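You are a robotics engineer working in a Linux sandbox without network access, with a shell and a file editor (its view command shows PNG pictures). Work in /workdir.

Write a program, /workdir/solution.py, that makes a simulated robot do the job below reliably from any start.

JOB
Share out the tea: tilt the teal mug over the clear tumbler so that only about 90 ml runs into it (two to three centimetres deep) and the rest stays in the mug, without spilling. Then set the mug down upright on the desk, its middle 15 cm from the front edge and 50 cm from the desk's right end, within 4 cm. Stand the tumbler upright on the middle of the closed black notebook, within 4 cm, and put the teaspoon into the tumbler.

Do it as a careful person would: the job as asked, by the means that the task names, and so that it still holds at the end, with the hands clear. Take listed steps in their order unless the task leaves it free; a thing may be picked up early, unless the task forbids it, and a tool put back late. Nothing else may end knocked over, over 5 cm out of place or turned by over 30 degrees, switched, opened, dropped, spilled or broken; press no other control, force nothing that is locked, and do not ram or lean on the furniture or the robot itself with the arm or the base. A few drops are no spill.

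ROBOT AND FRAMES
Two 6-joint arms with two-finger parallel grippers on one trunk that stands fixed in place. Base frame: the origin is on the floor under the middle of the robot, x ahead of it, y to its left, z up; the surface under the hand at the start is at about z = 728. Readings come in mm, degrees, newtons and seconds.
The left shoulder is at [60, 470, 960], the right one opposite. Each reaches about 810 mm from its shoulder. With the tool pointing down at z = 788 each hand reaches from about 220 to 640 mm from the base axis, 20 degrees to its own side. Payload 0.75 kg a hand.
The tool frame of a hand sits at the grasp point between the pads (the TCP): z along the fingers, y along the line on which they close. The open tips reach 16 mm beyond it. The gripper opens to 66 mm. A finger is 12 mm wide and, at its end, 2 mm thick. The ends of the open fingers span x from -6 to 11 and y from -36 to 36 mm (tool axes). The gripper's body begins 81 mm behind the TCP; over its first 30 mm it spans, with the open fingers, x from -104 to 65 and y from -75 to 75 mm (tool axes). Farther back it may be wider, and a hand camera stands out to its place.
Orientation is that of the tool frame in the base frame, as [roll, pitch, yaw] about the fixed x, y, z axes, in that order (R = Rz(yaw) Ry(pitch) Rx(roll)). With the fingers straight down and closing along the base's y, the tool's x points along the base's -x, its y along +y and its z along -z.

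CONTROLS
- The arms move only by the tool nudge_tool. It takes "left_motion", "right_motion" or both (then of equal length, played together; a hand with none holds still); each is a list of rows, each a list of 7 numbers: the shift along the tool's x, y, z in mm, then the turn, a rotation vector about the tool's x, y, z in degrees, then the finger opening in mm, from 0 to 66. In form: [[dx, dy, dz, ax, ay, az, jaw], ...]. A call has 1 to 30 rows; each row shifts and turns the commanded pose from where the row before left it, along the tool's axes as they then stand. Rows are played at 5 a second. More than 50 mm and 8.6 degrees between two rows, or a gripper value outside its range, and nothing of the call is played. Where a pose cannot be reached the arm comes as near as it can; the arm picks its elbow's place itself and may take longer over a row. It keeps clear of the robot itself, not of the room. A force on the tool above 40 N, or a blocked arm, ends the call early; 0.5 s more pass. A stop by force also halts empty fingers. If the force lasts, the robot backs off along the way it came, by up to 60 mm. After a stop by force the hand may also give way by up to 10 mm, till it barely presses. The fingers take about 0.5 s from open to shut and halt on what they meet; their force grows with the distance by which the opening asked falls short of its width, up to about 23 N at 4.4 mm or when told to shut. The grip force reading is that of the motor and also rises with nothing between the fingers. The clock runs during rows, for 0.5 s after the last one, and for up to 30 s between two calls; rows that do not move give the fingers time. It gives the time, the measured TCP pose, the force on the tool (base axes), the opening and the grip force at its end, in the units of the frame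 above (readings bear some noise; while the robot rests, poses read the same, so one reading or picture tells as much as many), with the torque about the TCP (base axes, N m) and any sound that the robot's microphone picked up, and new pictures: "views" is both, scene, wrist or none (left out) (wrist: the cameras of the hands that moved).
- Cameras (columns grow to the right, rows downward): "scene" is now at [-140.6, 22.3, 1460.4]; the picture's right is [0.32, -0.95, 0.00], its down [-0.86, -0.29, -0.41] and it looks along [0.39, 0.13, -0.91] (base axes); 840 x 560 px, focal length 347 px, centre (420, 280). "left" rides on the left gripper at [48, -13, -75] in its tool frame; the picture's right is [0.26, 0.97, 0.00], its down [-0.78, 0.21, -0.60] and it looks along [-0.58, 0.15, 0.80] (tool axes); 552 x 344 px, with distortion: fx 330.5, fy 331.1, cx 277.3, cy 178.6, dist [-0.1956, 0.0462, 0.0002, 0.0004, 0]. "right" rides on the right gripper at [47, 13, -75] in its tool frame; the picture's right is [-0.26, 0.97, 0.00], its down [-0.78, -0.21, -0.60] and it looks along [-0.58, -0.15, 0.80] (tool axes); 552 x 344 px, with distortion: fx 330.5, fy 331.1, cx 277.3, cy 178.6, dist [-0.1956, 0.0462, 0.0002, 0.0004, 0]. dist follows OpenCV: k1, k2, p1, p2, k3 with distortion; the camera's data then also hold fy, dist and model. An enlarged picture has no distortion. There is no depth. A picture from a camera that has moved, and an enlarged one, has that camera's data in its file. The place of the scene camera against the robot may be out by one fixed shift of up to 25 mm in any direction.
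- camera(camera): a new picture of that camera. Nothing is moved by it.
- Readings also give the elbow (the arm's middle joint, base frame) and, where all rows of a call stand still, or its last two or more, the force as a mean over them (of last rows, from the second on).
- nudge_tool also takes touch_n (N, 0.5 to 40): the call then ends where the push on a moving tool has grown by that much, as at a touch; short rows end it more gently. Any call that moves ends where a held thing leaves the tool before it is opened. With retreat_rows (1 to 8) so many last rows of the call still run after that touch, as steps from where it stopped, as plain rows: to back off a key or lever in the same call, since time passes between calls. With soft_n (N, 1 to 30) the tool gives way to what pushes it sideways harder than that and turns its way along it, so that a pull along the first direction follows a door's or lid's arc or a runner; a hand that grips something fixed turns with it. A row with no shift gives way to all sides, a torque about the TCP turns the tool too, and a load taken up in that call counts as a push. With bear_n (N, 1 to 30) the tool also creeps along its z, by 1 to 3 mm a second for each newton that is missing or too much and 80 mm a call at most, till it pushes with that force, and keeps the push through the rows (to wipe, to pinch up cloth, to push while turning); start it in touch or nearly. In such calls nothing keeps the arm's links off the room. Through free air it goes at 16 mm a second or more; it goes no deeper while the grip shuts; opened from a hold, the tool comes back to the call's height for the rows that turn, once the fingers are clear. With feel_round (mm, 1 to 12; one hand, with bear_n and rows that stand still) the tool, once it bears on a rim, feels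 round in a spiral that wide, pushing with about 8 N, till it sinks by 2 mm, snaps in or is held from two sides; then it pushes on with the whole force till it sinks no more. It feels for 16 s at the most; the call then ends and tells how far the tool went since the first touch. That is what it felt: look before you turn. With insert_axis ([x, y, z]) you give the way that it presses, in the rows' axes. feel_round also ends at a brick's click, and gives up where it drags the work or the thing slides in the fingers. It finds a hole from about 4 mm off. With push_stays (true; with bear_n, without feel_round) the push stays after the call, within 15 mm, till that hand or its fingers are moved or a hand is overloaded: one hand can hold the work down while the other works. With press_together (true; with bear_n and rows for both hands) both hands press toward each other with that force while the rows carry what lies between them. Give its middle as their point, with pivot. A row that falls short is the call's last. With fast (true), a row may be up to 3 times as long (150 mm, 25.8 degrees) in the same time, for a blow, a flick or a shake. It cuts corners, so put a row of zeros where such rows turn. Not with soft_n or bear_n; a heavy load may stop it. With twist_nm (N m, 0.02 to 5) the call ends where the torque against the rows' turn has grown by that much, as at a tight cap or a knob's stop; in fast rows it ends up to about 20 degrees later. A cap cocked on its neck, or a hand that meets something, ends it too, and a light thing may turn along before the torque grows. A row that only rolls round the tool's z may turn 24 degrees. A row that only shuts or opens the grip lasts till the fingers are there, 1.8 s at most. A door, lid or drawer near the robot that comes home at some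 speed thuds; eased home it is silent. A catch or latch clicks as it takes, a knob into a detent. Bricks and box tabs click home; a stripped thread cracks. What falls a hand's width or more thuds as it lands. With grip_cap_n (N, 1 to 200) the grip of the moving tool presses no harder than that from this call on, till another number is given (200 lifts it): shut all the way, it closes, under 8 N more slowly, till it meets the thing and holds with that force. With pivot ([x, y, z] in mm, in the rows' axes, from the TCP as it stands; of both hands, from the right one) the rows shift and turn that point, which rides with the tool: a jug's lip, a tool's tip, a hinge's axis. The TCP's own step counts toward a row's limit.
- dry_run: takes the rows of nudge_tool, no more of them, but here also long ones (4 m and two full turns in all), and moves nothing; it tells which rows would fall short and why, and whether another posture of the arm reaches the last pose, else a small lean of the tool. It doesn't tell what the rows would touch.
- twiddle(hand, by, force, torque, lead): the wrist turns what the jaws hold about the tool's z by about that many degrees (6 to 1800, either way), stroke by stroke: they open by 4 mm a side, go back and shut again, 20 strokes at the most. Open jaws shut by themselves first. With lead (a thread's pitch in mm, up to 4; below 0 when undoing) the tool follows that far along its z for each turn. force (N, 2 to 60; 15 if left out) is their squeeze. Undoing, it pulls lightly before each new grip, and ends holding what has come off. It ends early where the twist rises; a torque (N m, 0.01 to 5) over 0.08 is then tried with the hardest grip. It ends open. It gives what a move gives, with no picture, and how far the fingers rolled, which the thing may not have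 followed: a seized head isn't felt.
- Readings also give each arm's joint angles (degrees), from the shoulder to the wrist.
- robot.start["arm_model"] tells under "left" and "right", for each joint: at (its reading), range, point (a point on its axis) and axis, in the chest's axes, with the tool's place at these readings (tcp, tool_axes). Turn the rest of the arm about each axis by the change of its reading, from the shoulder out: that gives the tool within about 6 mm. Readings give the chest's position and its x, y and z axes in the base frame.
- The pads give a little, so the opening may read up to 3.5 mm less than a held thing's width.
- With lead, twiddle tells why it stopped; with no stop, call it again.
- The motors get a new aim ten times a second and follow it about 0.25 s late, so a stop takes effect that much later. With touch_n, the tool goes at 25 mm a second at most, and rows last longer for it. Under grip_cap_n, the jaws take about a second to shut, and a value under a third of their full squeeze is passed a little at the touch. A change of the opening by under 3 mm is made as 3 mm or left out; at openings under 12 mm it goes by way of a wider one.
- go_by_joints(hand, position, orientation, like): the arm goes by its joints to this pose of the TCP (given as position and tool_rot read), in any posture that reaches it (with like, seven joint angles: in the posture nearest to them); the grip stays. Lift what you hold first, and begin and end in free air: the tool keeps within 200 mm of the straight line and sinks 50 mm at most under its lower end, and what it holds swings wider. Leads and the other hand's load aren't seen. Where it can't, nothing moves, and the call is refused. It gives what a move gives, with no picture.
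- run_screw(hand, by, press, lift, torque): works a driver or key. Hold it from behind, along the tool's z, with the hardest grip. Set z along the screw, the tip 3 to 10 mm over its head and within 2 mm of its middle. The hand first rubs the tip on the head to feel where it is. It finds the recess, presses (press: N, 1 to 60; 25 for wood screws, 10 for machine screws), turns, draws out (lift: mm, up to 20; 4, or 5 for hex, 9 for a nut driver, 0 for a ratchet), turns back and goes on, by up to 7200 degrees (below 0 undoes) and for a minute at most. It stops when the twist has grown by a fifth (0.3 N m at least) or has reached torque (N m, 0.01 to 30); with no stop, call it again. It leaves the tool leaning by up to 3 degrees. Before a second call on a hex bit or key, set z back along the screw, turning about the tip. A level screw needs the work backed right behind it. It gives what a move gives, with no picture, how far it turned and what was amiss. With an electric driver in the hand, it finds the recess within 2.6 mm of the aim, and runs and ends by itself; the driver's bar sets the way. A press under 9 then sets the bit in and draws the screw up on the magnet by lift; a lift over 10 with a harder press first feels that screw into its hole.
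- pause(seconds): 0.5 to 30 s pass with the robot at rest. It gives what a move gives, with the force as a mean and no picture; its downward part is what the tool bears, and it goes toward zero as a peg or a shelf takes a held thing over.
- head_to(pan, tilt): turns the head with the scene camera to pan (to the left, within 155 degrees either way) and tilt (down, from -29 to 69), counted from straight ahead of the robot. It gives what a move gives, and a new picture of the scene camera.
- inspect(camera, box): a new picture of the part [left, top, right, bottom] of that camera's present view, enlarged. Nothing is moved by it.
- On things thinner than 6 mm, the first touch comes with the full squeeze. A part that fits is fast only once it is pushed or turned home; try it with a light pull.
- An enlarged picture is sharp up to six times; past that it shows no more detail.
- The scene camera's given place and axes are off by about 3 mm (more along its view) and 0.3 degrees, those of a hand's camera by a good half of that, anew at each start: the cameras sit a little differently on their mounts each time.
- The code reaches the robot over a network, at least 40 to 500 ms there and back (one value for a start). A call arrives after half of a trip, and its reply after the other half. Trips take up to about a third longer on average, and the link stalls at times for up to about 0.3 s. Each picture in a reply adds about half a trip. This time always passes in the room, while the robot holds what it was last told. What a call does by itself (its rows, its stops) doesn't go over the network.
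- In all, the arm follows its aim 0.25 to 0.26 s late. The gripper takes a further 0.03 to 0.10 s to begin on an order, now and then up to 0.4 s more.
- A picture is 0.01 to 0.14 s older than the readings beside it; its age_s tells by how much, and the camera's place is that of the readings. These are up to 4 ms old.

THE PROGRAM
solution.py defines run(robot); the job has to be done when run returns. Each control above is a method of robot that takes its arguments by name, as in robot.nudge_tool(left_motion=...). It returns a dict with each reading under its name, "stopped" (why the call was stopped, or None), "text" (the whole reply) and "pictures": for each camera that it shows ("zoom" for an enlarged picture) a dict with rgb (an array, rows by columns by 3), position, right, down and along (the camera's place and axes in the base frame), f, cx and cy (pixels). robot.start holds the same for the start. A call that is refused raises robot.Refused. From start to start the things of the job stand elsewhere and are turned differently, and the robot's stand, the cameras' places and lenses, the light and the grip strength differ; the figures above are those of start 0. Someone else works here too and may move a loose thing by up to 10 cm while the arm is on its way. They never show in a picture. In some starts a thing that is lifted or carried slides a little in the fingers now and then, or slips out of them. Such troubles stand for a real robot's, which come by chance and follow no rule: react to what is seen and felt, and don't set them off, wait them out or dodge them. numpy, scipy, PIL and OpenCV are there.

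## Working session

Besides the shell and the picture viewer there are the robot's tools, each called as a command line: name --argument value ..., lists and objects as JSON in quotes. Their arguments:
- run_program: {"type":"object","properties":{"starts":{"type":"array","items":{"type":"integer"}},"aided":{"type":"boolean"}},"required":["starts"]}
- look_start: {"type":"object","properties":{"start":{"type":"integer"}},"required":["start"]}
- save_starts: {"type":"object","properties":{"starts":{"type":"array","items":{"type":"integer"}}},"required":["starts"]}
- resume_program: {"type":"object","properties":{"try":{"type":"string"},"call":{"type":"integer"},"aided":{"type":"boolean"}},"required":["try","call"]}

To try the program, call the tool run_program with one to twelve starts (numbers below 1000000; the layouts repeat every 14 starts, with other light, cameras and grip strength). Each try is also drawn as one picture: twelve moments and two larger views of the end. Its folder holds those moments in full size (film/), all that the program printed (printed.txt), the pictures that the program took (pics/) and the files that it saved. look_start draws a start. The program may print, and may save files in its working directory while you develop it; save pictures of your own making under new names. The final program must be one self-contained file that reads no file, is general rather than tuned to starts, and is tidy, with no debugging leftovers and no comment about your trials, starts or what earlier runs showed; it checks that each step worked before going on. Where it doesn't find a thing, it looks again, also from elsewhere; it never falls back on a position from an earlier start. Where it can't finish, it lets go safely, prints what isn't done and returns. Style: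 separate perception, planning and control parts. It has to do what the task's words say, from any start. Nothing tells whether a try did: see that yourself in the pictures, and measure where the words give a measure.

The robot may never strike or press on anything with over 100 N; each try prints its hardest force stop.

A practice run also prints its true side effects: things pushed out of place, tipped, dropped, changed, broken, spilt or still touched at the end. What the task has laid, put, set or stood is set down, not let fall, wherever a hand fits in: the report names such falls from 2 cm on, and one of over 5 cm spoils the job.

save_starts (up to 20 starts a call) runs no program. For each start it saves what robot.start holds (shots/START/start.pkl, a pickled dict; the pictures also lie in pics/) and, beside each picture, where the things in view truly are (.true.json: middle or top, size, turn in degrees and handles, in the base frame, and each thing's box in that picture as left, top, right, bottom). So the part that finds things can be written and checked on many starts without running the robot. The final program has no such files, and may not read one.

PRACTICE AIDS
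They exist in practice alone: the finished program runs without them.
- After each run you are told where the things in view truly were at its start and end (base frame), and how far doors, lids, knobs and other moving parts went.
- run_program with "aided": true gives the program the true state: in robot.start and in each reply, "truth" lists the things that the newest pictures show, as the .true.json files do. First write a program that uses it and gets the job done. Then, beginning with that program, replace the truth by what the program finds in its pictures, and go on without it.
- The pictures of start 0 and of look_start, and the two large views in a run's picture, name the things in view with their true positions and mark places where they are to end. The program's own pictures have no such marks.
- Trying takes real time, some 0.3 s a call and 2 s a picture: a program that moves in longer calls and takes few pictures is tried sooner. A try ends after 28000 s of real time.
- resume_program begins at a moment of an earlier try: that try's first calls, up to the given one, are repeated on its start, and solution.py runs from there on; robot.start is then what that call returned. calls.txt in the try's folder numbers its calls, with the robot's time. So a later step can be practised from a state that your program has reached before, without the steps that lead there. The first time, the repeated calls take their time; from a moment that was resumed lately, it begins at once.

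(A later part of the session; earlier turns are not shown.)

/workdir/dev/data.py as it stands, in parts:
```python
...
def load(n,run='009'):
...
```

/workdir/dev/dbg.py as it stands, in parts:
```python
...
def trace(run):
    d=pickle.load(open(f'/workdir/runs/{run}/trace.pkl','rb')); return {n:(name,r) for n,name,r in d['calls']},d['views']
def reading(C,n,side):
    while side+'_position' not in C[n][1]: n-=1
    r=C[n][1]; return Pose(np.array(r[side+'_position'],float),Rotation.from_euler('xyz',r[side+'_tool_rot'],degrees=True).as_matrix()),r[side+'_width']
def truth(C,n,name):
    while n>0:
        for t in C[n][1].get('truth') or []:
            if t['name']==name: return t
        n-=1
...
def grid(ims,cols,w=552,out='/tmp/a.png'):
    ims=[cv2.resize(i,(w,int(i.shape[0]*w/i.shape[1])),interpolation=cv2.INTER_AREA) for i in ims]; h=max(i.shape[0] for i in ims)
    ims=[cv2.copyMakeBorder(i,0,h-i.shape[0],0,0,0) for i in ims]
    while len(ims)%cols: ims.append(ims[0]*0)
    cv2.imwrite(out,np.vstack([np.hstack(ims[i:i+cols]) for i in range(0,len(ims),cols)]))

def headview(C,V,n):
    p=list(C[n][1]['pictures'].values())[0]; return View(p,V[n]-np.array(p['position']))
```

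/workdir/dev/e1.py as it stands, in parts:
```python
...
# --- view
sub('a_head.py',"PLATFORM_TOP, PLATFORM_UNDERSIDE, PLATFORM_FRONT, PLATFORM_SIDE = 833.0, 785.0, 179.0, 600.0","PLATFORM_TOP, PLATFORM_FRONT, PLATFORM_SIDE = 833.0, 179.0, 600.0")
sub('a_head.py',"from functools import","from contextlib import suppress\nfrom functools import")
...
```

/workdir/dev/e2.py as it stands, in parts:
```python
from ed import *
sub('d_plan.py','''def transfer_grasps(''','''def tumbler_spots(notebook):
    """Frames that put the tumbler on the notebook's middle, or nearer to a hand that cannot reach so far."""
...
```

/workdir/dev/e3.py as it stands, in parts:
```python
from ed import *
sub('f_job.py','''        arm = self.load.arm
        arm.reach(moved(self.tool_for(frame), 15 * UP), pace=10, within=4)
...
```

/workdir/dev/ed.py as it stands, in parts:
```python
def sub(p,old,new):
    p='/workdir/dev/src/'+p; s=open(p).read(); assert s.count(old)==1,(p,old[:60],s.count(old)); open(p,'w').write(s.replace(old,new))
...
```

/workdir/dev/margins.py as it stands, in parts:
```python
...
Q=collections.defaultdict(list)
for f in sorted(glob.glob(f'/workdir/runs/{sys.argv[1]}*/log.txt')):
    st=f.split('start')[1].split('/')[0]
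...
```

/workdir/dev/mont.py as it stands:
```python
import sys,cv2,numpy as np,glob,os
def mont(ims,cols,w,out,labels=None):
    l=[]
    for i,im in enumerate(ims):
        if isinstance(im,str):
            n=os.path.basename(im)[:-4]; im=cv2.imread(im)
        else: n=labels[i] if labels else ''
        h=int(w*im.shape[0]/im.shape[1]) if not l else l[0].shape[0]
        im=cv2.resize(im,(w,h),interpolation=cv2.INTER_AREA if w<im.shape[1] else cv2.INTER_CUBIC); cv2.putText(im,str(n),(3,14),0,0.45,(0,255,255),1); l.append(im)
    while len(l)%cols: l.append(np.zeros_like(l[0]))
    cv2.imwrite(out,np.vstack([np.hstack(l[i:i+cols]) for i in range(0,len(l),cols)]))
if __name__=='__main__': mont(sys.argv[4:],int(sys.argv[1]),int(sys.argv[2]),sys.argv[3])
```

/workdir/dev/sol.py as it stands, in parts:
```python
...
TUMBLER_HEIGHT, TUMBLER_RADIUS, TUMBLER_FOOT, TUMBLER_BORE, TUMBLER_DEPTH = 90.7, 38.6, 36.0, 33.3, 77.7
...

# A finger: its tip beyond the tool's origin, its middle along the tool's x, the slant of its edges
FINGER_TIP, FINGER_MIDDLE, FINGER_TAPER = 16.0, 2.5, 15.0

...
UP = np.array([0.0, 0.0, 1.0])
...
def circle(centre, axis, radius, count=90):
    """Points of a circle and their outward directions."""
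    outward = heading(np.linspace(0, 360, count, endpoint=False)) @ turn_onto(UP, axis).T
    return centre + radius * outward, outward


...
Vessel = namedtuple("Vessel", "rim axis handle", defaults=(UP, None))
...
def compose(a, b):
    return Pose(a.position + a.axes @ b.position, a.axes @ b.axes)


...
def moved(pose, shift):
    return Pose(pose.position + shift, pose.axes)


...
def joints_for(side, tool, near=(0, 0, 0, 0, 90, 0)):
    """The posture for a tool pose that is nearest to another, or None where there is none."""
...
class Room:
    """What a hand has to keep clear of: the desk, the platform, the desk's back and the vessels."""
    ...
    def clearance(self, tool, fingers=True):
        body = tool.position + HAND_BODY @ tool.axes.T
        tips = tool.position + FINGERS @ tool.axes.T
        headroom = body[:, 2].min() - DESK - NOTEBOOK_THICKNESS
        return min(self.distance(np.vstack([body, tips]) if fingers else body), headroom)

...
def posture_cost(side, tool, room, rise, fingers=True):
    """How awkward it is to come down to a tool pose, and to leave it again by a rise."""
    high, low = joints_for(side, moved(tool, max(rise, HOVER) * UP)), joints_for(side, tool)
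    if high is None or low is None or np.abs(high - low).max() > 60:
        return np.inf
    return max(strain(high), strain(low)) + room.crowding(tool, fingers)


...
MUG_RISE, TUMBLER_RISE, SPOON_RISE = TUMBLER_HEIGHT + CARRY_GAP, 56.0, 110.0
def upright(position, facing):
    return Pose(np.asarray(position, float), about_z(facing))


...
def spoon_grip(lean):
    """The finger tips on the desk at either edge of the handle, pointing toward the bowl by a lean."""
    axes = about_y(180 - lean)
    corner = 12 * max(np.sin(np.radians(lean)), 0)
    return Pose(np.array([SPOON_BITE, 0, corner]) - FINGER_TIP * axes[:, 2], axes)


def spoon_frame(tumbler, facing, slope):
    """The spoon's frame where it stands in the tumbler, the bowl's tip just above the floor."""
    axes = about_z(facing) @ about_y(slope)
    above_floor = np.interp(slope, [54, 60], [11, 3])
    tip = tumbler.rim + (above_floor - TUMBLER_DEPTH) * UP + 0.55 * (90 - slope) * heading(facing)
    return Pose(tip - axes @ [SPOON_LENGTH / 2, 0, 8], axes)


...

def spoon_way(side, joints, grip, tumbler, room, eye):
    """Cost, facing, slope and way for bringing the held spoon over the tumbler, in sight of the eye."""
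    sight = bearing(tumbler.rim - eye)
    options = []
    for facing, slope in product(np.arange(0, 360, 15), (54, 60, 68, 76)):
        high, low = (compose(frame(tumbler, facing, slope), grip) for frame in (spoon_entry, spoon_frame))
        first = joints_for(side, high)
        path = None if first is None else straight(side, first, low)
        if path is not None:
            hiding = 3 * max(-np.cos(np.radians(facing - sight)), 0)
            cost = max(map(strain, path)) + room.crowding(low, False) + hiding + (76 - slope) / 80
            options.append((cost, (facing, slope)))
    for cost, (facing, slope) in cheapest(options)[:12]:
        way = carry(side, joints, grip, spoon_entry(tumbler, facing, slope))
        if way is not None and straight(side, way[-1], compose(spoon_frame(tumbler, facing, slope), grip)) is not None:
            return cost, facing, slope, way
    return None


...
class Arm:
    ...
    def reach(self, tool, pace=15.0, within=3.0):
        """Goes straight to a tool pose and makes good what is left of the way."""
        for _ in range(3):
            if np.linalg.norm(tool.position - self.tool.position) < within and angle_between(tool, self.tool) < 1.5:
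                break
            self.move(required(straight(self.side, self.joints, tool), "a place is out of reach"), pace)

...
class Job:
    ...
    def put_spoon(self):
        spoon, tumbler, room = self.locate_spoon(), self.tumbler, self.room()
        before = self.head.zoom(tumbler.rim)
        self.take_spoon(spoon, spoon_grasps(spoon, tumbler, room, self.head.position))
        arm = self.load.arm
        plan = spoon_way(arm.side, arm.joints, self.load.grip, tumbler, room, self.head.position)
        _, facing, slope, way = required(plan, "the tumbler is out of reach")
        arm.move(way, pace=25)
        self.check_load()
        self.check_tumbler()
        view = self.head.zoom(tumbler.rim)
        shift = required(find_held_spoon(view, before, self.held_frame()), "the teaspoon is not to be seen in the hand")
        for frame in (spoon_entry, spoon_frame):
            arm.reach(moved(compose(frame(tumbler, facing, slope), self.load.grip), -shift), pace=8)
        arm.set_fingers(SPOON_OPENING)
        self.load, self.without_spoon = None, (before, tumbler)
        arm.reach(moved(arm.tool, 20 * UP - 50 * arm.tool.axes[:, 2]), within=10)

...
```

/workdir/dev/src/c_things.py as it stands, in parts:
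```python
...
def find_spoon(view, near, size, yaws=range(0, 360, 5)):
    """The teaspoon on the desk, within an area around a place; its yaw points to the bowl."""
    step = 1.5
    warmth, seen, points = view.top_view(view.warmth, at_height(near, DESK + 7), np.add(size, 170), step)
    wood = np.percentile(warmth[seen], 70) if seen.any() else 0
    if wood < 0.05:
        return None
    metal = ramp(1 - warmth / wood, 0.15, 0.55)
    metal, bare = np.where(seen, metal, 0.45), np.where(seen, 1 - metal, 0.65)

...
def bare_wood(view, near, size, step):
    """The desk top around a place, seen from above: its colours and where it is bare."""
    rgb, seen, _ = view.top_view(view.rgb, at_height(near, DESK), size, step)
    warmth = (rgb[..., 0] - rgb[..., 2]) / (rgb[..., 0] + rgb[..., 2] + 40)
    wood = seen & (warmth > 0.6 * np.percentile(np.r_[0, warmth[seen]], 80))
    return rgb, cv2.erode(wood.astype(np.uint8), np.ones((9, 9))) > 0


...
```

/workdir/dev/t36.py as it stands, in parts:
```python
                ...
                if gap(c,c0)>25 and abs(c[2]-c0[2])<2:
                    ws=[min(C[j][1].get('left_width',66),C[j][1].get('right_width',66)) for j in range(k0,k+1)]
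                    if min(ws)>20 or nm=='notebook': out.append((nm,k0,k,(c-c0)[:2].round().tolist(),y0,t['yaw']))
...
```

```bash
cd /workdir/dev; cat > t41.py <<'E'
"tumbler's motion during the spoon's insertion"
from dbg import *
import re,sys,os
for f in sorted(glob.glob(f'/workdir/runs/{sys.argv[1]}*/log.txt')):
    run=f.split('/')[3]; L=open(f).read()
    ns=[int(x) for x in re.findall(r'\[(\d+)\] find_held_spoon',L)]
    if not ns: continue
    C,V=trace(run)
    for n in ns:
        t0=truth(C,n,'tumbler')
        if t0 is None: continue
        out=[]
        for m in range(n+1,n+9):
            if m not in C: break
            t1=truth(C,m,'tumbler'); side=[s for s in('left','right')][0]
            d=np.subtract(t1['centre'],t0['centre']); w=min(C[m][1].get('left_width',99),C[m][1].get('right_width',99))
            out.append(f"{int(d[0])},{int(d[1])}"+(f"/t{t1['tilt']}" if t1['tilt'] else '')+('o' if w>20 else ''))
        print(run[2:],n,truth(C,n,'teaspoon')['tilt'],' '.join(out))
E
python t41.py 02
```

```text
0_start10 126 76 0,0 0,0 0,0o 0,0o 0,0o 0,0o 0,0o 0,0o
0_start12 118 73 0,0 0,0 0,0o 0,0o 0,0o 0,0o 0,0o 0,0o
0_start13 144 79 0,0 0,0 0,0 0,0 0,0o 0,0o 0,0o 0,0o
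0_start4 167 69 0,0 0,0 0,0o 0,0o 0,0o 0,0o 0,0o 0,0o
0_start6 176 77 0,0 0,0 0,0o 0,0o 0,0o 0,0o 0,0o 0,0o
1_start14 165 82 0,0 0,0 0,0 0,0 0,0o 0,0o 0,0o 0,0o
1_start15 133 83 0,0 0,0 0,0 0,0o 0,0o 0,0o 0,0o 0,0o
1_start16 129 79 0,0 0,0 0,0o 0,0o 0,0o 0,0o 0,0o 0,0o
1_start17 168 76 0,0 0,0 0,0o 0,0o 0,0o 0,0o 0,0o 0,0o
1_start19 181 73 0,0 0,0 0,0o 0,0o 0,0o 0,0o 0,0o 0,0o
2_start22 173 73 0,0 0,0 0,0o 0,0o 0,0o 0,0o 0,0o 0,0o
2_start28 173 82 0,0 0,0 0,0o 0,0o 0,0o 0,0o 0,0o 0,0o
2_start31 171 80 0,0 0,0 0,0o 0,0o 0,0o 0,0o 0,0o 0,0o
2_start32 164 71 0,0 0,0o 0,0o 0,0o 0,0o 0,0o 0,0o 0,0o
2_start33 158 75 0,0 0,0 0,0o 0,0o 0,0o 0,0o 0,0o 0,0o
2_start35 128 80 0,0 0,0 0,0o 0,0o 0,0o 0,0o 0,0o 0,0o
5_start107 39 60 0,0 0,0 0,0 1,-1o 1,-1o 1,-1o 1,-1o 1,-1o
6_start107 39 54 0,0 0,0 0,0 0,0 0,0 0,0 4,0/t2o 4,1o
7_start108 123 75 0,0 0,0 0,0o 0,0o 0,0o 0,0o 0,0o 0,0o
7_start109 131 77 0,0 0,0 0,0 0,0 0,0o 0,0o 0,0o 0,0o
7_start110 128 74 0,0 0,0 0,0o 0,0o 0,0o 0,0o 0,0o 0,0o
7_start111 141 73 0,0 0,0 0,0 0,0o 0,0o 0,0o 0,0o 0,0o
7_start112 175 84 0,0 0,0 0,0 0,0o 0,0o 0,0o 0,0o 0,0o
7_start113 175 86 0,0 0,0 0,0 0,0o 0,0o 0,0o 0,0o 0,0o
7_start118 154 77 0,0 0,0 0,0o 0,0o 0,0o 0,0o 0,0o 0,0o
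7_start119 150 81 0,0 0,0 0,0o 0,0o 0,0o 0,0o 0,0o 0,0o
7_start120 169 73 0,0 0,0 0,0 0,0o 0,0o 0,0o 0,0o 0,0o
7_start121 169 55 0,0 0,0 0,0 1,1/t1 4,2/t4o 7,1o 7,1o 7,1o
8_start135 177 55 0,0 0,0 0,0 1,0/t1 5,1/t4o 6,-1o 6,-1o 6,-1o
8_start149 260 54 0,0 0,0 0,0 1,1/t1 5,1/t4o 7,1o 7,1o 7,1o
8_start163 166 58 0,0 0,0 1,1/t2 2,3/t4 4,3/t5o 4,1o 4,1o 4,1o
8_start177 172 54 0,0 0,0 0,0o 0,0o 0,0o 0,0o 0,0o 0,0o
8_start191 170 55 0,0 0,0 0,1/t1 13,4o 24,8o 24,8o 24,8o 24,8o
8_start205 169 54 0,0 0,0 0,0 0,0 9,3o 15,6o 15,6o 15,6o
```

```bash
cd /workdir/dev; cat t35.py; sed -n 1,25p t6.py; cat > t42.py <<'E'
from dbg import *
C,V=trace('028_start191')
v=headview(C,V,150)
rgb,wood=bare_wood(v,np.array([520,300,728.]),(500,600),2.0)
d=cv2.distanceTransform(wood.astype(np.uint8),cv2.DIST_L2,5)*2
a=rgb[::-1,::-1,::-1].astype(np.uint8); b=cv2.applyColorMap(np.clip(d*2,0,255).astype(np.uint8)[::-1,::-1].copy(),cv2.COLORMAP_JET)
print(d.max())
grid([v.rgb[:,:,::-1].astype(np.uint8),a.copy(),b],3,w=560)
E
python t42.py
```

```text
from dbg import *
import sys
from multiprocessing import Pool
L=pickle.load(open('layouts.pkl','rb')); eye=np.array([-130,0,1460.])
def one(a):
    i,seed=a; T=L[i]; rng=np.random.default_rng(seed*100+i)
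    c=np.array(T['teaspoon']['centre'],float)+(rng.uniform(35,100)*heading(rng.uniform(0,360)) if seed else 0); yaw=T['teaspoon']['yaw']
    G=T['desk front']['yaw']; d=np.array(T['desk front']['top']); front=Edge(d+130*heading(G-90),G-90); goal=d+20*heading(G+90)+170*heading(G)
    ends=np.array([c+50*heading(yaw),c-60*heading(yaw)])
    if ((ends-front.point)@heading(G-90)).max()>-5 and seed: return None
    tum=Vessel(at_height(T['notebook']['centre'],831.7)); room=Room(front,[Vessel(at_height(goal,824)),tum])
    if gap(c,tum.rim)<130: return None
    sp=Flat(at_height(c,DESK),yaw); t0=time.time(); g=(spoon_grasps(sp,tum,room,eye) or [None])[0]
    if g is None: return i,seed,c.round(),yaw,None
    t=compose(g.frame,g.grip); q=lifted(g,110); cost,f,sl,w=spoon_way(g.side,q,g.grip,tum,room,eye); t2=compose(spoon_frame(tum,f,sl),g.grip)
    return i,seed,c.round(),yaw,f"{g.side[0]} askew {wrap(bearing(g.frame.axes[:,0])-yaw):.0f} lean {np.degrees(np.arcsin(-t.axes[2,0])):.0f} e{joints_for(g.side,t)[2]:.0f} clr{room.clearance(t):.0f} in {cost:.1f} f{f} s{sl} clr{room.clearance(t2,False):.0f} {time.time()-t0:.0f}s"
if __name__=='__main__':
    R=[r for r in Pool(2).imap(one,[(i,s) for s in range(int(sys.argv[1])) for i in L]) if r]
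    for r in R:
        if r[1]==0 or r[4] is None or r[0]==9: print(*r)
    print(len(R),sum(r[4] is None for r in R))
from dbg import *
import sys
from multiprocessing import Pool
L=pickle.load(open('layouts.pkl','rb')); eye=np.array([-130,0,1460.])
np.set_printoptions(precision=0)
def desc(g):
    t=compose(g.frame,g.grip); return f"{g.side[0]} f{bearing(g.frame.axes[:,0]):4.0f} l{np.degrees(np.arcsin(-t.axes[2,0])):3.0f} e{joints_for(g.side,t)[2]:3.0f}"
def one(a):
    i,seed=a; T=L[i]; rng=np.random.default_rng(seed*100+i)
    def P(k):
        c=np.array(T[k]['centre'],float)
        return c+(rng.uniform(40,100)*heading(rng.uniform(0,360)) if seed and k==mv else 0)
    mv=rng.choice(['mug','tumbler','notebook','teaspoon'])
    t0=time.time(); m=T['mug']; mug=Vessel(at_height(P('mug')-19*heading(m['yaw']),824),UP,m['yaw']); tum=Vessel(at_height(P('tumbler'),818.7))
    G=T['desk front']['yaw']; d=np.array(T['desk front']['top']); front=Edge(d+130*heading(G-90),G-90); goal=d+20*heading(G+90)+170*heading(G)
    s=f"{i:2} {mv[:3] if seed else ''} d{gap(mug.rim,tum.rim):.0f}"
    if gap(mug.rim,tum.rim)<85 or Room(front).distance(np.array([mug.rim,tum.rim]))<70: return None
    room=Room(front,[tum]); g=(pour_grasps(mug,42,tum,goal,35,room,eye) or [None])[0]
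    if g is None: return s+' MUG none'
    q=joints_for(g.side,moved(compose(g.frame,g.grip),120*UP)); c,f,way=pour_way(g.side,q,g.grip,tum,35,room,eye)
    pq=track(g.side,[compose(pour_frame(tum,f,t),g.grip) for t in np.linspace(43,85,8)],way[-1])
    ho=wrap(mug.handle-bearing(g.frame.axes[:,0])); r=set_down_way(g.side,way[-1],g.grip,mug_spots(goal,ho,room),room,120)
    if r is None: return s+' SET none'
    c2,fr,w2=r
    s+=f" MUG {desc(g)} pour {c:.1f} f{f} e{way[:,2].min():.0f}/{pq[:,2].min():.0f} set {c2:.1f} {gap(fr.position,goal):.0f}"
191.11938
```

View /tmp/a.png

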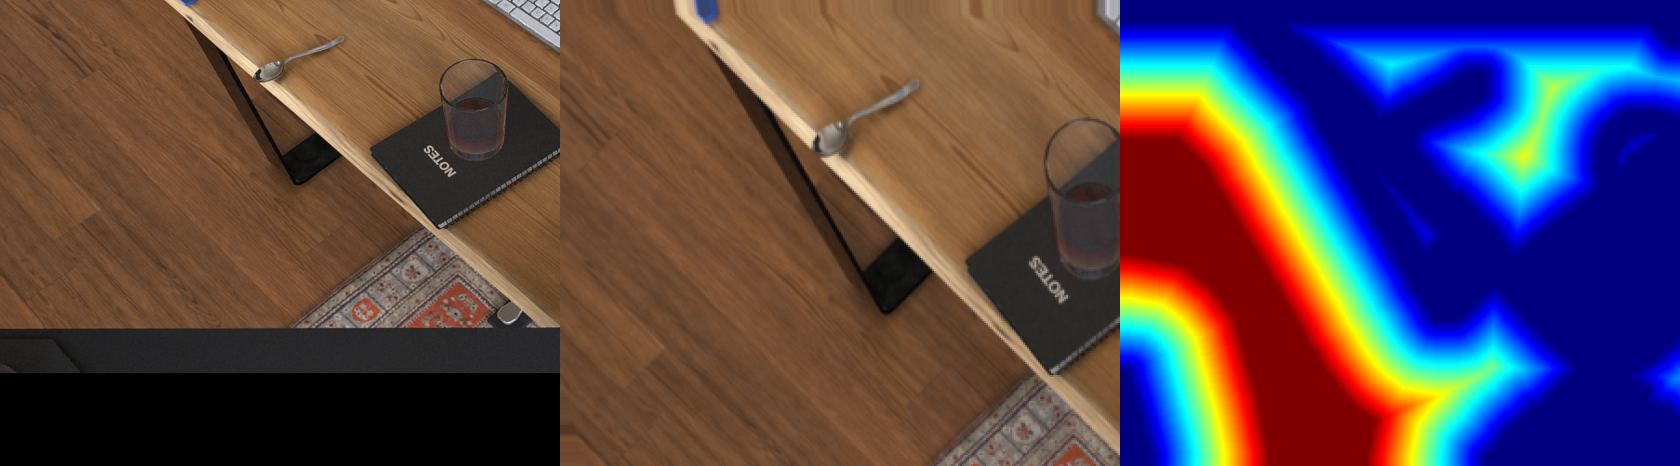

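```bash
cd /workdir/dev; cat > t43.py <<'E'
from dbg import *
import re,sys,os
for f in sorted(glob.glob(f'/workdir/runs/02[5-8]*/log.txt')):
    run=f.split('/')[3]; L=open(f).read()
    ns=[int(x) for x in re.findall(r'\[(\d+)\] find_held_spoon',L)]
    if not ns: continue
    C,V=trace(run)
    for n in ns:
        m=n
        side='left' if reading(C,n,'left')[1]<20 else 'right'
        while reading(C,m+1,side)[1]<20: m+=1
        t=truth(C,m,'tumbler'); s=truth(C,m,'teaspoon'); s2=truth(C,m+2,'teaspoon'); tool,w=reading(C,m,side)
        rim=np.array(t['centre'])+[0,0,45.]
        loc=(circle(rim,UP,38.6,360)[0]-tool.position)@tool.axes
        k=abs(loc[:,1])<10; k&=loc[:,2]<0
        print(run[2:],'tilt',s['tilt'],'foot',s['foot_top_z'][0]-s2['foot_top_z'][0],'fall',s['centre'][2]-s2['centre'][2],'off',np.subtract(s['centre'],t['centre'])[:2],'rim in tool',loc[k].mean(0) if k.any() else None,'tumtilt',t['tilt'])
E
python t43.py; ls ../runs/028_start191/film
```

```text
5_start107 tilt 60 foot 12.0 fall 16.0 off [ -2. -18.] rim in tool [-26.7   0.4 -62.9] tumtilt 0
6_start107 tilt 54 foot 22.0 fall 23.0 off [  4. -23.] rim in tool [-26.3  -0.1 -73.1] tumtilt 0
7_start108 tilt 76 foot 9.0 fall 18.0 off [-11. -10.] rim in tool [-51.2  -0.1 -33.3] tumtilt 0
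7_start109 tilt 71 foot 3.0 fall 10.0 off [-1. -3.] rim in tool [-44.2   0.  -22. ] tumtilt 0
7_start110 tilt 73 foot 11.0 fall 20.0 off [-16.  -3.] rim in tool [-56.6   0.3 -19.9] tumtilt 0
7_start111 tilt 74 foot 13.0 fall 23.0 off [-13.  -7.] rim in tool [-48.8   0.  -27. ] tumtilt 0
7_start112 tilt 83 foot 16.0 fall 26.0 off [-10.  -9.] rim in tool [-51.   -0.  -36.9] tumtilt 0
7_start113 tilt 85 foot 24.0 fall 34.0 off [-14.  -5.] rim in tool [-48.9   0.6 -30.5] tumtilt 0
7_start118 tilt 77 foot 6.0 fall 15.0 off [-1. -7.] rim in tool [-46.2  -0.1 -26.7] tumtilt 0
7_start119 tilt 81 foot 16.0 fall 25.0 off [-10. -11.] rim in tool [-50.   -0.1 -36.9] tumtilt 0
7_start120 tilt 67 foot 2.0 fall 9.0 off [ 4. -2.] rim in tool [-45.5  -0.1 -23.4] tumtilt 0
7_start121 tilt 56 foot 20.0 fall 21.0 off [  4. -24.] rim in tool [-23.6   1.7 -58.5] tumtilt 1
8_start135 tilt 55 foot 20.0 fall 22.0 off [  4. -25.] rim in tool [-22.7   0.2 -37.8] tumtilt 1
8_start149 tilt 54 foot 19.0 fall 21.0 off [  3. -25.] rim in tool [-24.6   1.7 -58.3] tumtilt 1
8_start163 tilt 60 foot 17.0 fall 20.0 off [  6. -25.] rim in tool [-23.3  -0.1 -72. ] tumtilt 4
8_start177 tilt 54 foot 17.0 fall 18.0 off [ -2. -23.] rim in tool [-28.    1.8 -59.3] tumtilt 0
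8_start191 tilt 56 foot 18.0 fall 20.0 off [ -1. -26.] rim in tool [-18.8   0.1 -39.8] tumtilt 1
8_start205 tilt 54 foot 22.0 fall 22.0 off [ -2. -24.] rim in tool [-22.4   1.7 -45.2] tumtilt 0
00_0s.png
01_19s.png
02_49s.png
03_71s.png
04_97s.png
05_123s.png
06_156s.png
07_194s.png
08_245s.png
09_288s.png
10_361s.png
11_446s.png
```

```bash
cd /workdir/dev; cat > t44.py <<'E'
from dbg import *
def rim_clearance(tool, tumbler):
    x, y, z = ((circle(tumbler.rim, UP, TUMBLER_RADIUS)[0] - tool.position) @ tool.axes).T
    half_width = 6 + (FINGER_TIP - z) * np.tan(np.radians(FINGER_TAPER))
    return float((np.abs(x - FINGER_MIDDLE) - half_width)[(np.abs(y) < 20) & (z < FINGER_TIP)].min())
t=Vessel(np.array([490,35,831.7])); room=Room(None,[t])
for lean in (20,10,0,-10,-20,-25,-30):
    print(lean,[(s,round(rim_clearance(T:=compose(spoon_frame(t,90,s),spoon_grip(lean)),t)),round(room.clearance(T,False))) for s in (54,60,68,76)])
E
python t44.py; python t35.py 1; python - <<'E'
from dbg import *
room=Room()
for lean in (-20,-25,-30):
  for ask in (0,7,14):
    t=compose(upright(np.array([641,270,728.]),127+ask),spoon_grip(lean)); print(lean,ask,joints_for('left',t),round(posture_cost('left',t,room,SPOON_RISE),2))
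E
```

```text
20 [(54, 62, 60), (60, 52, 50), (68, 46, 47), (76, 41, 57)]
10 [(54, 52, 43), (60, 42, 38), (68, 37, 47), (76, 32, 47)]
0 [(54, 13, 32), (60, 11, 37), (68, 25, 37), (76, 21, 39)]
-10 [(54, 12, 31), (60, 10, 27), (68, 13, 29), (76, 10, 19)]
-20 [(54, 11, 21), (60, 2, 17), (68, -1, 10), (76, -3, -1)]
-25 [(54, 4, 18), (60, -6, 8), (68, -8, 0), (76, -9, -10)]
-30 [(54, -4, 11), (60, -13, -1), (68, -14, -10), (76, -15, -19)]
0 0 [320. 323. 735.] -180.0 l askew 0 lean 10 e117 clr73 in 0.0 f45 s76 clr47 4s
1 0 [392. 299. 735.] -111.0 l askew 0 lean 10 e115 clr73 in 0.0 f45 s76 clr47 6s
2 0 [364. 315. 735.] 103.0 l askew 0 lean 0 e117 clr39 in 0.0 f45 s76 clr39 3s
3 0 [452. 296. 735.] -56.0 l askew 0 lean 10 e116 clr49 in 0.0 f45 s76 clr47 7s
4 0 [308. 350. 735.] -27.0 l askew 0 lean -10 e137 clr22 in 0.1 f45 s68 clr29 3s
5 0 [289. 328. 735.] -66.0 l askew 0 lean -10 e138 clr8 in 0.1 f45 s68 clr29 3s
6 0 [297. 301. 735.] -107.0 l askew 0 lean 10 e137 clr31 in 0.0 f45 s76 clr47 3s
7 0 [351. 269. 735.] -7.0 l askew 0 lean 0 e127 clr41 in 0.0 f30 s76 clr39 11s
8 0 [438. 366. 735.] 68.0 l askew 0 lean 10 e111 clr73 in 0.0 f60 s76 clr47 3s
9 0 [639. 270. 735.] 128.0 l askew 0 lean -30 e59 clr19 in 0.7 f90 s54 clr11 2s
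10 0 [411. 294. 735.] -72.0 l askew 0 lean 10 e122 clr73 in 0.0 f45 s76 clr47 3s
11 0 [311. 321. 735.] 77.0 l askew 0 lean 10 e127 clr32 in 0.0 f45 s76 clr47 3s
12 0 [269. 402. 735.] 129.0 l askew 0 lean 20 e128 clr26 in 0.0 f30 s76 clr57 4s
13 0 [343. 312. 735.] -136.0 l askew 0 lean 10 e120 clr68 in 0.0 f45 s76 clr47 5s
14 0
-20 0 [ -16.9   66.    42.7  -14.1   55.8 -137.5] 2.42
-20 7 [ -17.3   65.2   44.4  -11.8   53.3 -145.6] 2.06
-20 14 [ -17.7   64.5   45.7   -9.2   51.4 -154.1] 1.81
-25 0 [ -15.8   62.7   51.   -20.2   47.7 -131.6] 1.05
-25 7 [ -16.4   61.7   53.1  -17.3   44.5 -140.2] 0.79
-25 14 [ -17.    60.9   54.6  -13.7   41.8 -149.6] 0.61
-30 0 [ -14.8   60.4   57.5  -28.1   41.1 -123.8] 0.6
-30 7 [ -15.5   59.3   59.9  -24.9   37.  -132.6] 0.43
-30 14 [ -16.4   58.5   61.7  -20.4   33.5 -142.9] 0.34
```

```bash
cd /workdir/dev; python - <<'E'
from ed import *
sub('d_plan.py','''def spoon_way(side''','''def rise_over_rim(tool, tumbler):
    """How much higher a hand has to stay so that its fingers, which widen toward it, pass well over the rim."""
    x, y, z = ((circle(tumbler.rim, UP, TUMBLER_RADIUS)[0] - tool.position) @ tool.axes).T
    needed = FINGER_WIDTH / 2 + (FINGER_TIP - z) * np.tan(np.radians(FINGER_TAPER)) + 6
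    return float((needed - np.abs(x - FINGER_MIDDLE))[(np.abs(y) < 20) & (z < FINGER_TIP)].max(initial=0))


def spoon_way(side''')
sub('d_plan.py','''            options.append((cost, (facing, slope)))
''','''            options.append((cost + rise_over_rim(low, tumbler) / 12, (facing, slope)))
''')
sub('d_plan.py','corner = 12 * max(','corner = FINGER_WIDTH * max(')
sub('a_head.py','''# A finger: its tip beyond the tool's origin, its middle along the tool's x, the slant of its edges
FINGER_TIP, FINGER_MIDDLE, FINGER_TAPER = 16.0, 2.5, 15.0''','''# A finger: its tip beyond the tool's origin, its middle and width along the tool's x, the slant of its edges
FINGER_TIP, FINGER_MIDDLE, FINGER_WIDTH, FINGER_TAPER = 16.0, 2.5, 12.0, 15.0''')
sub('f_job.py','''        for frame in (spoon_entry, spoon_frame):
            arm.reach(moved(compose(frame(tumbler, facing, slope), self.load.grip), -shift), pace=8)
''','''        high, low = (compose(frame(tumbler, facing, slope), self.load.grip) for frame in (spoon_entry, spoon_frame))
        arm.reach(moved(high, -shift), pace=8)
        arm.reach(moved(low, rise_over_rim(low, tumbler) * UP - shift), pace=8)
''')
E
python build.py; awk 'length>120' sol.py; python t35.py 1 | cut -c1-120; cat ../solution.py; cat ../runs/028_start191/calls.txt | sed -n 146,152p
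```

```text
1707 lines
0 0 [320. 323. 735.] -180.0 l askew 0 lean 10 e117 clr73 in 0.0 f45 s76 clr47 6s
1 0 [392. 299. 735.] -111.0 l askew 0 lean 10 e115 clr73 in 0.0 f45 s76 clr47 6s
2 0 [364. 315. 735.] 103.0 l askew 0 lean 0 e117 clr39 in 0.0 f45 s76 clr39 5s
3 0 [452. 296. 735.] -56.0 l askew 0 lean 10 e116 clr49 in 0.0 f45 s76 clr47 4s
4 0 [308. 350. 735.] -27.0 l askew 0 lean -10 e137 clr22 in 0.1 f45 s68 clr29 3s
5 0 [289. 328. 735.] -66.0 l askew 0 lean -10 e138 clr8 in 0.1 f45 s68 clr29 3s
6 0 [297. 301. 735.] -107.0 l askew 0 lean 10 e137 clr31 in 0.0 f45 s76 clr47 3s
7 0 [351. 269. 735.] -7.0 l askew 0 lean 0 e127 clr41 in 0.0 f30 s76 clr39 3s
8 0 [438. 366. 735.] 68.0 l askew 0 lean 10 e111 clr73 in 0.0 f60 s76 clr47 3s
9 0 [639. 270. 735.] 128.0 l askew 0 lean -25 e52 clr31 in 0.7 f90 s54 clr18 2s
10 0 [411. 294. 735.] -72.0 l askew 0 lean 10 e122 clr73 in 0.0 f45 s76 clr47 3s
11 0 [311. 321. 735.] 77.0 l askew 0 lean 10 e127 clr32 in 0.0 f45 s76 clr47 5s
12 0 [269. 402. 735.] 129.0 l askew 0 lean 20 e128 clr26 in 0.0 f30 s76 clr57 3s
13 0 [343. 312. 735.] -136.0 l askew 0 lean 10 e120 clr68 in 0.0 f45 s76 clr47 3s
14 0
import sys
sys.path.insert(0,'/workdir/dev')
from tracer import run
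146 288.0 s inspect
147 288.7 s inspect
148 289.4 s inspect
149 290.4 s inspect
150 294.4 s inspect
151 301.1 s inspect
152 306.6 s nudge_tool
```

run_program --starts '[149,191,205,135]' --aided true

```text
start 149: the program ran to its end; ended at 348 s after 180 calls; force stops 0; side effects: none; picture: runs/029_start149/film.png
truly, at the start (base frame, mm): mug middle [297.0, -211.0, 775.0], turned 41.0 degrees; tumbler middle [433.0, -158.0, 774.0], turned 177.0 degrees; desk front top [378.0, -95.0, 728.0], turned -135.0 degrees; notebook middle [483.0, 35.0, 734.0], turned 38.0 degrees; teaspoon middle [639.0, 270.0, 735.0], turned 128.0 degrees; memory card middle [444.0, -257.0, 729.0], turned -123.0 degrees; enter key middle [513.0, -243.0, 736.0], slid to -0.0 (shut 0.0, open 2.0); keypad point key middle [525.0, -230.0, 736.0], slid to -0.0 (shut 0.0, open 2.0); keypad equals key middle [526.0, -256.0, 738.0], slid to -0.0 (shut 0.0, open 2.0); keypad three key middle [538.0, -243.0, 738.0], slid to -0.0 (shut 0.0, open 2.0); keypad zero key middle [543.0, -211.0, 736.0], slid to -0.0 (shut 0.0, open 2.0); usb stick middle [500.0, -319.0, 732.0], turned -150.0 degrees; keypad plus key middle [539.0, -269.0, 739.0], slid to -0.0 (shut 0.0, open 2.0); keypad two key middle [550.0, -230.0, 738.0], slid to -0.0 (shut 0.0, open 2.0); keypad six key middle [552.0, -256.0, 739.0], slid to -0.0 (shut 0.0, open 2.0)
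truly, at the end (base frame, mm): mug middle [282.0, -231.0, 775.0], turned 20.0 degrees; tumbler middle [491.0, 38.0, 787.0], turned -176.0 degrees; desk front top [378.0, -95.0, 728.0], turned -135.0 degrees; notebook middle [483.0, 35.0, 734.0], turned 38.0 degrees; teaspoon middle [489.0, 25.0, 808.0], turned 95.0 degrees; monitor mix knob middle [420.0, -550.0, 848.0], turned to 135.0 degrees (shut 0.0, open 270.0); input two gain knob middle [436.0, -539.0, 849.0], turned to 0.0 degrees (shut 0.0, open 270.0); main volume knob middle [362.0, -590.0, 842.0], turned to 45.0 degrees (shut 0.0, open 270.0); headphone volume knob middle [338.0, -607.0, 849.0], turned to 0.0 degrees (shut 0.0, open 270.0); input one gain knob middle [471.0, -514.0, 849.0], turned to 0.0 degrees (shut 0.0, open 270.0); headphone plug middle [344.0, -615.0, 822.0], turned -145.0 degrees; monitor power button middle [535.0, -415.0, 868.0], slid to -0.0 (shut 0.0, open 2.0); right mouse button middle [396.0, -481.0, 762.0], slid to -0.0 (shut 0.0, open 1.0); studio speaker middle [498.0, -669.0, 1082.0], turned -145.0 degrees; scroll wheel middle [409.0, -473.0, 760.0], turned to 0.0 degrees (shut 0.0, open 360.0); left mouse button middle [422.0, -465.0, 762.0], slid to -0.0 (shut 0.0, open 1.0)
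truly, parts that move: enter key slides from 0 (shut) to 2 (open) mm: -0 at the start, -0 to -0 on the way, -0 at the end; keypad point key slides from 0 (shut) to 2 (open) mm: -0 at the start, -0 to -0 on the way, -0 at the end; keypad equals key slides from 0 (shut) to 2 (open) mm: -0 at the start, -0 to -0 on the way, -0 at the end; keypad three key slides from 0 (shut) to 2 (open) mm: -0 at the start, -0 to -0 on the way, -0 at the end; keypad zero key slides from 0 (shut) to 2 (open) mm: -0 at the start, -0 to -0 on the way, -0 at the end; keypad plus key slides from 0 (shut) to 2 (open) mm: -0 at the start, -0 to -0 on the way, -0 at the end; keypad two key slides from 0 (shut) to 2 (open) mm: -0 at the start, -0 to -0 on the way, -0 at the end; keypad six key slides from 0 (shut) to 2 (open) mm: -0 at the start, -0 to -0 on the way, -0 at the end
The tumbler holds 88 ml.
The job is done.

start 191: the program ran to its end; ended at 461 s after 225 calls; force stops 0; side effects: none; picture: runs/029_start191/film.png
truly, at the start (base frame, mm): mug middle [297.0, -211.0, 775.0], turned 42.0 degrees; tumbler middle [433.0, -158.0, 774.0], turned 177.0 degrees; desk front top [378.0, -95.0, 728.0], turned -135.0 degrees; notebook middle [483.0, 35.0, 734.0], turned 38.0 degrees; teaspoon middle [639.0, 270.0, 735.0], turned 128.0 degrees; right speaker power switch middle [344.0, -603.0, 1109.0], turned to -11.0 degrees (shut -11.0, open 11.0); monitor power button middle [535.0, -415.0, 868.0], slid to -0.0 (shut 0.0, open 2.0); memory card middle [444.0, -257.0, 729.0], turned -123.0 degrees
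truly, at the end (base frame, mm): mug middle [281.0, -229.0, 775.0], turned 15.0 degrees; tumbler middle [578.0, 62.0, 787.0], turned 171.0 degrees; desk front top [378.0, -95.0, 728.0], turned -135.0 degrees; notebook middle [577.0, 49.0, 734.0], turned 39.0 degrees; teaspoon middle [582.0, 50.0, 808.0], turned 119.0 degrees; right speaker power switch middle [344.0, -603.0, 1109.0], turned to -11.0 degrees (shut -11.0, open 11.0); monitor mix knob middle [420.0, -550.0, 848.0], turned to 135.0 degrees (shut 0.0, open 270.0); input two gain knob middle [436.0, -538.0, 849.0], turned to 0.0 degrees (shut 0.0, open 270.0); main volume knob middle [362.0, -590.0, 842.0], turned to 45.0 degrees (shut 0.0, open 270.0); headphone volume knob middle [338.0, -607.0, 849.0], turned to 0.0 degrees (shut 0.0, open 270.0); headphone plug middle [344.0, -615.0, 822.0], turned -145.0 degrees; monitor power button middle [535.0, -415.0, 868.0], slid to -0.0 (shut 0.0, open 2.0); right mouse button middle [396.0, -481.0, 762.0], slid to -0.0 (shut 0.0, open 1.0); studio speaker middle [498.0, -669.0, 1082.0], turned -145.0 degrees; scroll wheel middle [409.0, -473.0, 760.0], turned to 0.0 degrees (shut 0.0, open 360.0); left mouse button middle [422.0, -465.0, 762.0], slid to -0.0 (shut 0.0, open 1.0)
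truly, parts that move: right speaker power switch turns from -11 (shut) to 11 (open) degrees: -11 at the start, -11 to -11 on the way, -11 at the end; monitor power button slides from 0 (shut) to 2 (open) mm: -0 at the start, -0 to -0 on the way, -0 at the end; monitor mix knob turns from 0 (shut) to 270 (open) degrees: 135 at the start, 135 to 135 on the way, 135 at the end; input two gain knob turns from 0 (shut) to 270 (open) degrees: 0 at the start, 0 to 0 on the way, 0 at the end; main volume knob turns from 0 (shut) to 270 (open) degrees: 45 at the start, 45 to 45 on the way, 45 at the end; headphone volume knob turns from 0 (shut) to 270 (open) degrees: 0 at the start, 0 to 0 on the way, 0 at the end; right mouse button slides from 0 (shut) to 1 (open) mm: -0 at the start, -0 to -0 on the way, -0 at the end; left mouse button slides from 0 (shut) to 1 (open) mm: -0 at the start, -0 to -0 on the way, -0 at the end
The tumbler holds 86 ml.
The job is done.

start 205: the program ran to its end; ended at 319 s after 183 calls; force stops 0; side effects: none; picture: runs/029_start205/film.png
truly, at the start (base frame, mm): mug middle [297.0, -211.0, 775.0], turned 41.0 degrees; tumbler middle [433.0, -158.0, 774.0], turned 177.0 degrees; desk front top [378.0, -95.0, 728.0], turned -135.0 degrees; notebook middle [483.0, 35.0, 734.0], turned 38.0 degrees; teaspoon middle [639.0, 270.0, 735.0], turned 128.0 degrees; monitor power button middle [535.0, -415.0, 868.0], slid to -0.0 (shut 0.0, open 2.0); input two release tab middle [453.0, -527.0, 857.0], turned to -0.0 degrees (shut 0.0, open 30.0); input one gain knob middle [471.0, -514.0, 849.0], turned to 0.0 degrees (shut 0.0, open 270.0); input two gain knob middle [436.0, -539.0, 849.0], turned to 0.0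 degrees (shut 0.0, open 270.0); monitor mix knob middle [420.0, -550.0, 848.0], turned to 135.0 degrees (shut 0.0, open 270.0); memory card middle [444.0, -257.0, 729.0], turned -123.0 degrees; left mouse button middle [422.0, -465.0, 762.0], slid to -0.0 (shut 0.0, open 1.0); wireless mouse middle [394.0, -448.0, 752.0], turned -149.0 degrees; scroll wheel middle [409.0, -473.0, 760.0], turned to 0.0 degrees (shut 0.0, open 360.0); right mouse button middle [396.0, -481.0, 762.0], slid to -0.0 (shut 0.0, open 1.0); usb stick middle [500.0, -319.0, 732.0], turned -150.0 degrees
truly, at the end (base frame, mm): mug middle [282.0, -229.0, 775.0], turned 35.0 degrees; tumbler middle [491.0, 35.0, 787.0], turned -172.0 degrees; desk front top [378.0, -95.0, 728.0], turned -135.0 degrees; notebook middle [483.0, 35.0, 734.0], turned 38.0 degrees; teaspoon middle [489.0, 22.0, 808.0], turned 96.0 degrees; monitor mix knob middle [420.0, -550.0, 848.0], turned to 135.0 degrees (shut 0.0, open 270.0); input two gain knob middle [436.0, -539.0, 849.0], turned to 0.0 degrees (shut 0.0, open 270.0); main volume knob middle [362.0, -590.0, 842.0], turned to 45.0 degrees (shut 0.0, open 270.0); headphone volume knob middle [338.0, -607.0, 849.0], turned to 0.0 degrees (shut 0.0, open 270.0); input one gain knob middle [471.0, -514.0, 849.0], turned to 0.0 degrees (shut 0.0, open 270.0); input one release tab middle [489.0, -503.0, 857.0], turned to -0.0 degrees (shut 0.0, open 30.0); headphone plug middle [344.0, -615.0, 822.0], turned -145.0 degrees; monitor power button middle [535.0, -415.0, 868.0], slid to -0.0 (shut 0.0, open 2.0); right mouse button middle [396.0, -481.0, 762.0], slid to -0.0 (shut 0.0, open 1.0); studio speaker middle [498.0, -669.0, 1082.0], turned -145.0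 degrees; scroll wheel middle [409.0, -473.0, 760.0], turned to 0.0 degrees (shut 0.0, open 360.0)
truly, parts that move: monitor power button slides from 0 (shut) to 2 (open) mm: -0 at the start, -0 to -0 on the way, -0 at the end; input two release tab turns from 0 (shut) to 30 (open) degrees: -0 at the start, -0 to -0 on the way, -0 at the end; input one gain knob turns from 0 (shut) to 270 (open) degrees: 0 at the start, 0 to 0 on the way, 0 at the end; input two gain knob turns from 0 (shut) to 270 (open) degrees: 0 at the start, 0 to 0 on the way, 0 at the end; monitor mix knob turns from 0 (shut) to 270 (open) degrees: 135 at the start, 135 to 135 on the way, 135 at the end; left mouse button slides from 0 (shut) to 1 (open) mm: -0 at the start, -0 to -0 on the way, -0 at the end; scroll wheel turns from 0 (shut) to 360 (open) degrees: 0 at the start, 0 to 0 on the way, 0 at the end; right mouse button slides from 0 (shut) to 1 (open) mm: -0 at the start, -0 to -0 on the way, -0 at the end
The tumbler holds 89 ml.
The job is done.

start 135: the program ran to its end; ended at 332 s after 181 calls; force stops 0; side effects: none; picture: runs/029_start135/film.png
truly, at the start (base frame, mm): mug middle [297.0, -211.0, 775.0], turned 42.0 degrees; tumbler middle [433.0, -158.0, 774.0], turned 177.0 degrees; desk front top [378.0, -95.0, 728.0], turned -135.0 degrees; notebook middle [483.0, 35.0, 734.0], turned 38.0 degrees; teaspoon middle [639.0, 270.0, 735.0], turned 128.0 degrees; memory card middle [444.0, -257.0, 729.0], turned -123.0 degrees; enter key middle [513.0, -243.0, 736.0], slid to -0.0 (shut 0.0, open 2.0); keypad point key middle [525.0, -230.0, 736.0], slid to -0.0 (shut 0.0, open 2.0)
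truly, at the end (base frame, mm): mug middle [283.0, -232.0, 775.0], turned 16.0 degrees; tumbler middle [489.0, 32.0, 787.0], turned -178.0 degrees; desk front top [378.0, -95.0, 728.0], turned -135.0 degrees; notebook middle [483.0, 35.0, 734.0], turned 38.0 degrees; teaspoon middle [490.0, 19.0, 808.0], turned 102.0 degrees; right speaker power switch middle [344.0, -603.0, 1109.0], turned to -11.0 degrees (shut -11.0, open 11.0); monitor mix knob middle [420.0, -550.0, 848.0], turned to 135.0 degrees (shut 0.0, open 270.0); input two gain knob middle [436.0, -538.0, 849.0], turned to 0.0 degrees (shut 0.0, open 270.0); main volume knob middle [362.0, -590.0, 842.0], turned to 45.0 degrees (shut 0.0, open 270.0); headphone volume knob middle [338.0, -607.0, 849.0], turned to 0.0 degrees (shut 0.0, open 270.0); input one gain knob middle [471.0, -514.0, 849.0], turned to 0.0 degrees (shut 0.0, open 270.0); headphone plug middle [344.0, -615.0, 822.0], turned -145.0 degrees; monitor power button middle [535.0, -415.0, 868.0], slid to -0.0 (shut 0.0, open 2.0); right mouse button middle [396.0, -481.0, 762.0], slid to -0.0 (shut 0.0, open 1.0); studio speaker middle [498.0, -669.0, 1082.0], turned -145.0 degrees; scroll wheel middle [409.0, -473.0, 760.0], turned to 0.0 degrees (shut 0.0, open 360.0)
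truly, parts that move: enter key slides from 0 (shut) to 2 (open) mm: -0 at the start, -0 to -0 on the way, -0 at the end; keypad point key slides from 0 (shut) to 2 (open) mm: -0 at the start, -0 to -0 on the way, -0 at the end; monitor mix knob turns from 0 (shut) to 270 (open) degrees: 135 at the start, 135 to 135 on the way, 135 at the end; input two gain knob turns from 0 (shut) to 270 (open) degrees: 0 at the start, 0 to 0 on the way, 0 at the end; main volume knob turns from 0 (shut) to 270 (open) degrees: 45 at the start, 45 to 45 on the way, 45 at the end; headphone volume knob turns from 0 (shut) to 270 (open) degrees: 0 at the start, 0 to 0 on the way, 0 at the end; right mouse button slides from 0 (shut) to 1 (open) mm: -0 at the start, -0 to -0 on the way, -0 at the end; left mouse button slides from 0 (shut) to 1 (open) mm: -0 at the start, -0 to -0 on the way, -0 at the end
The tumbler holds 92 ml.
The job is done.
```

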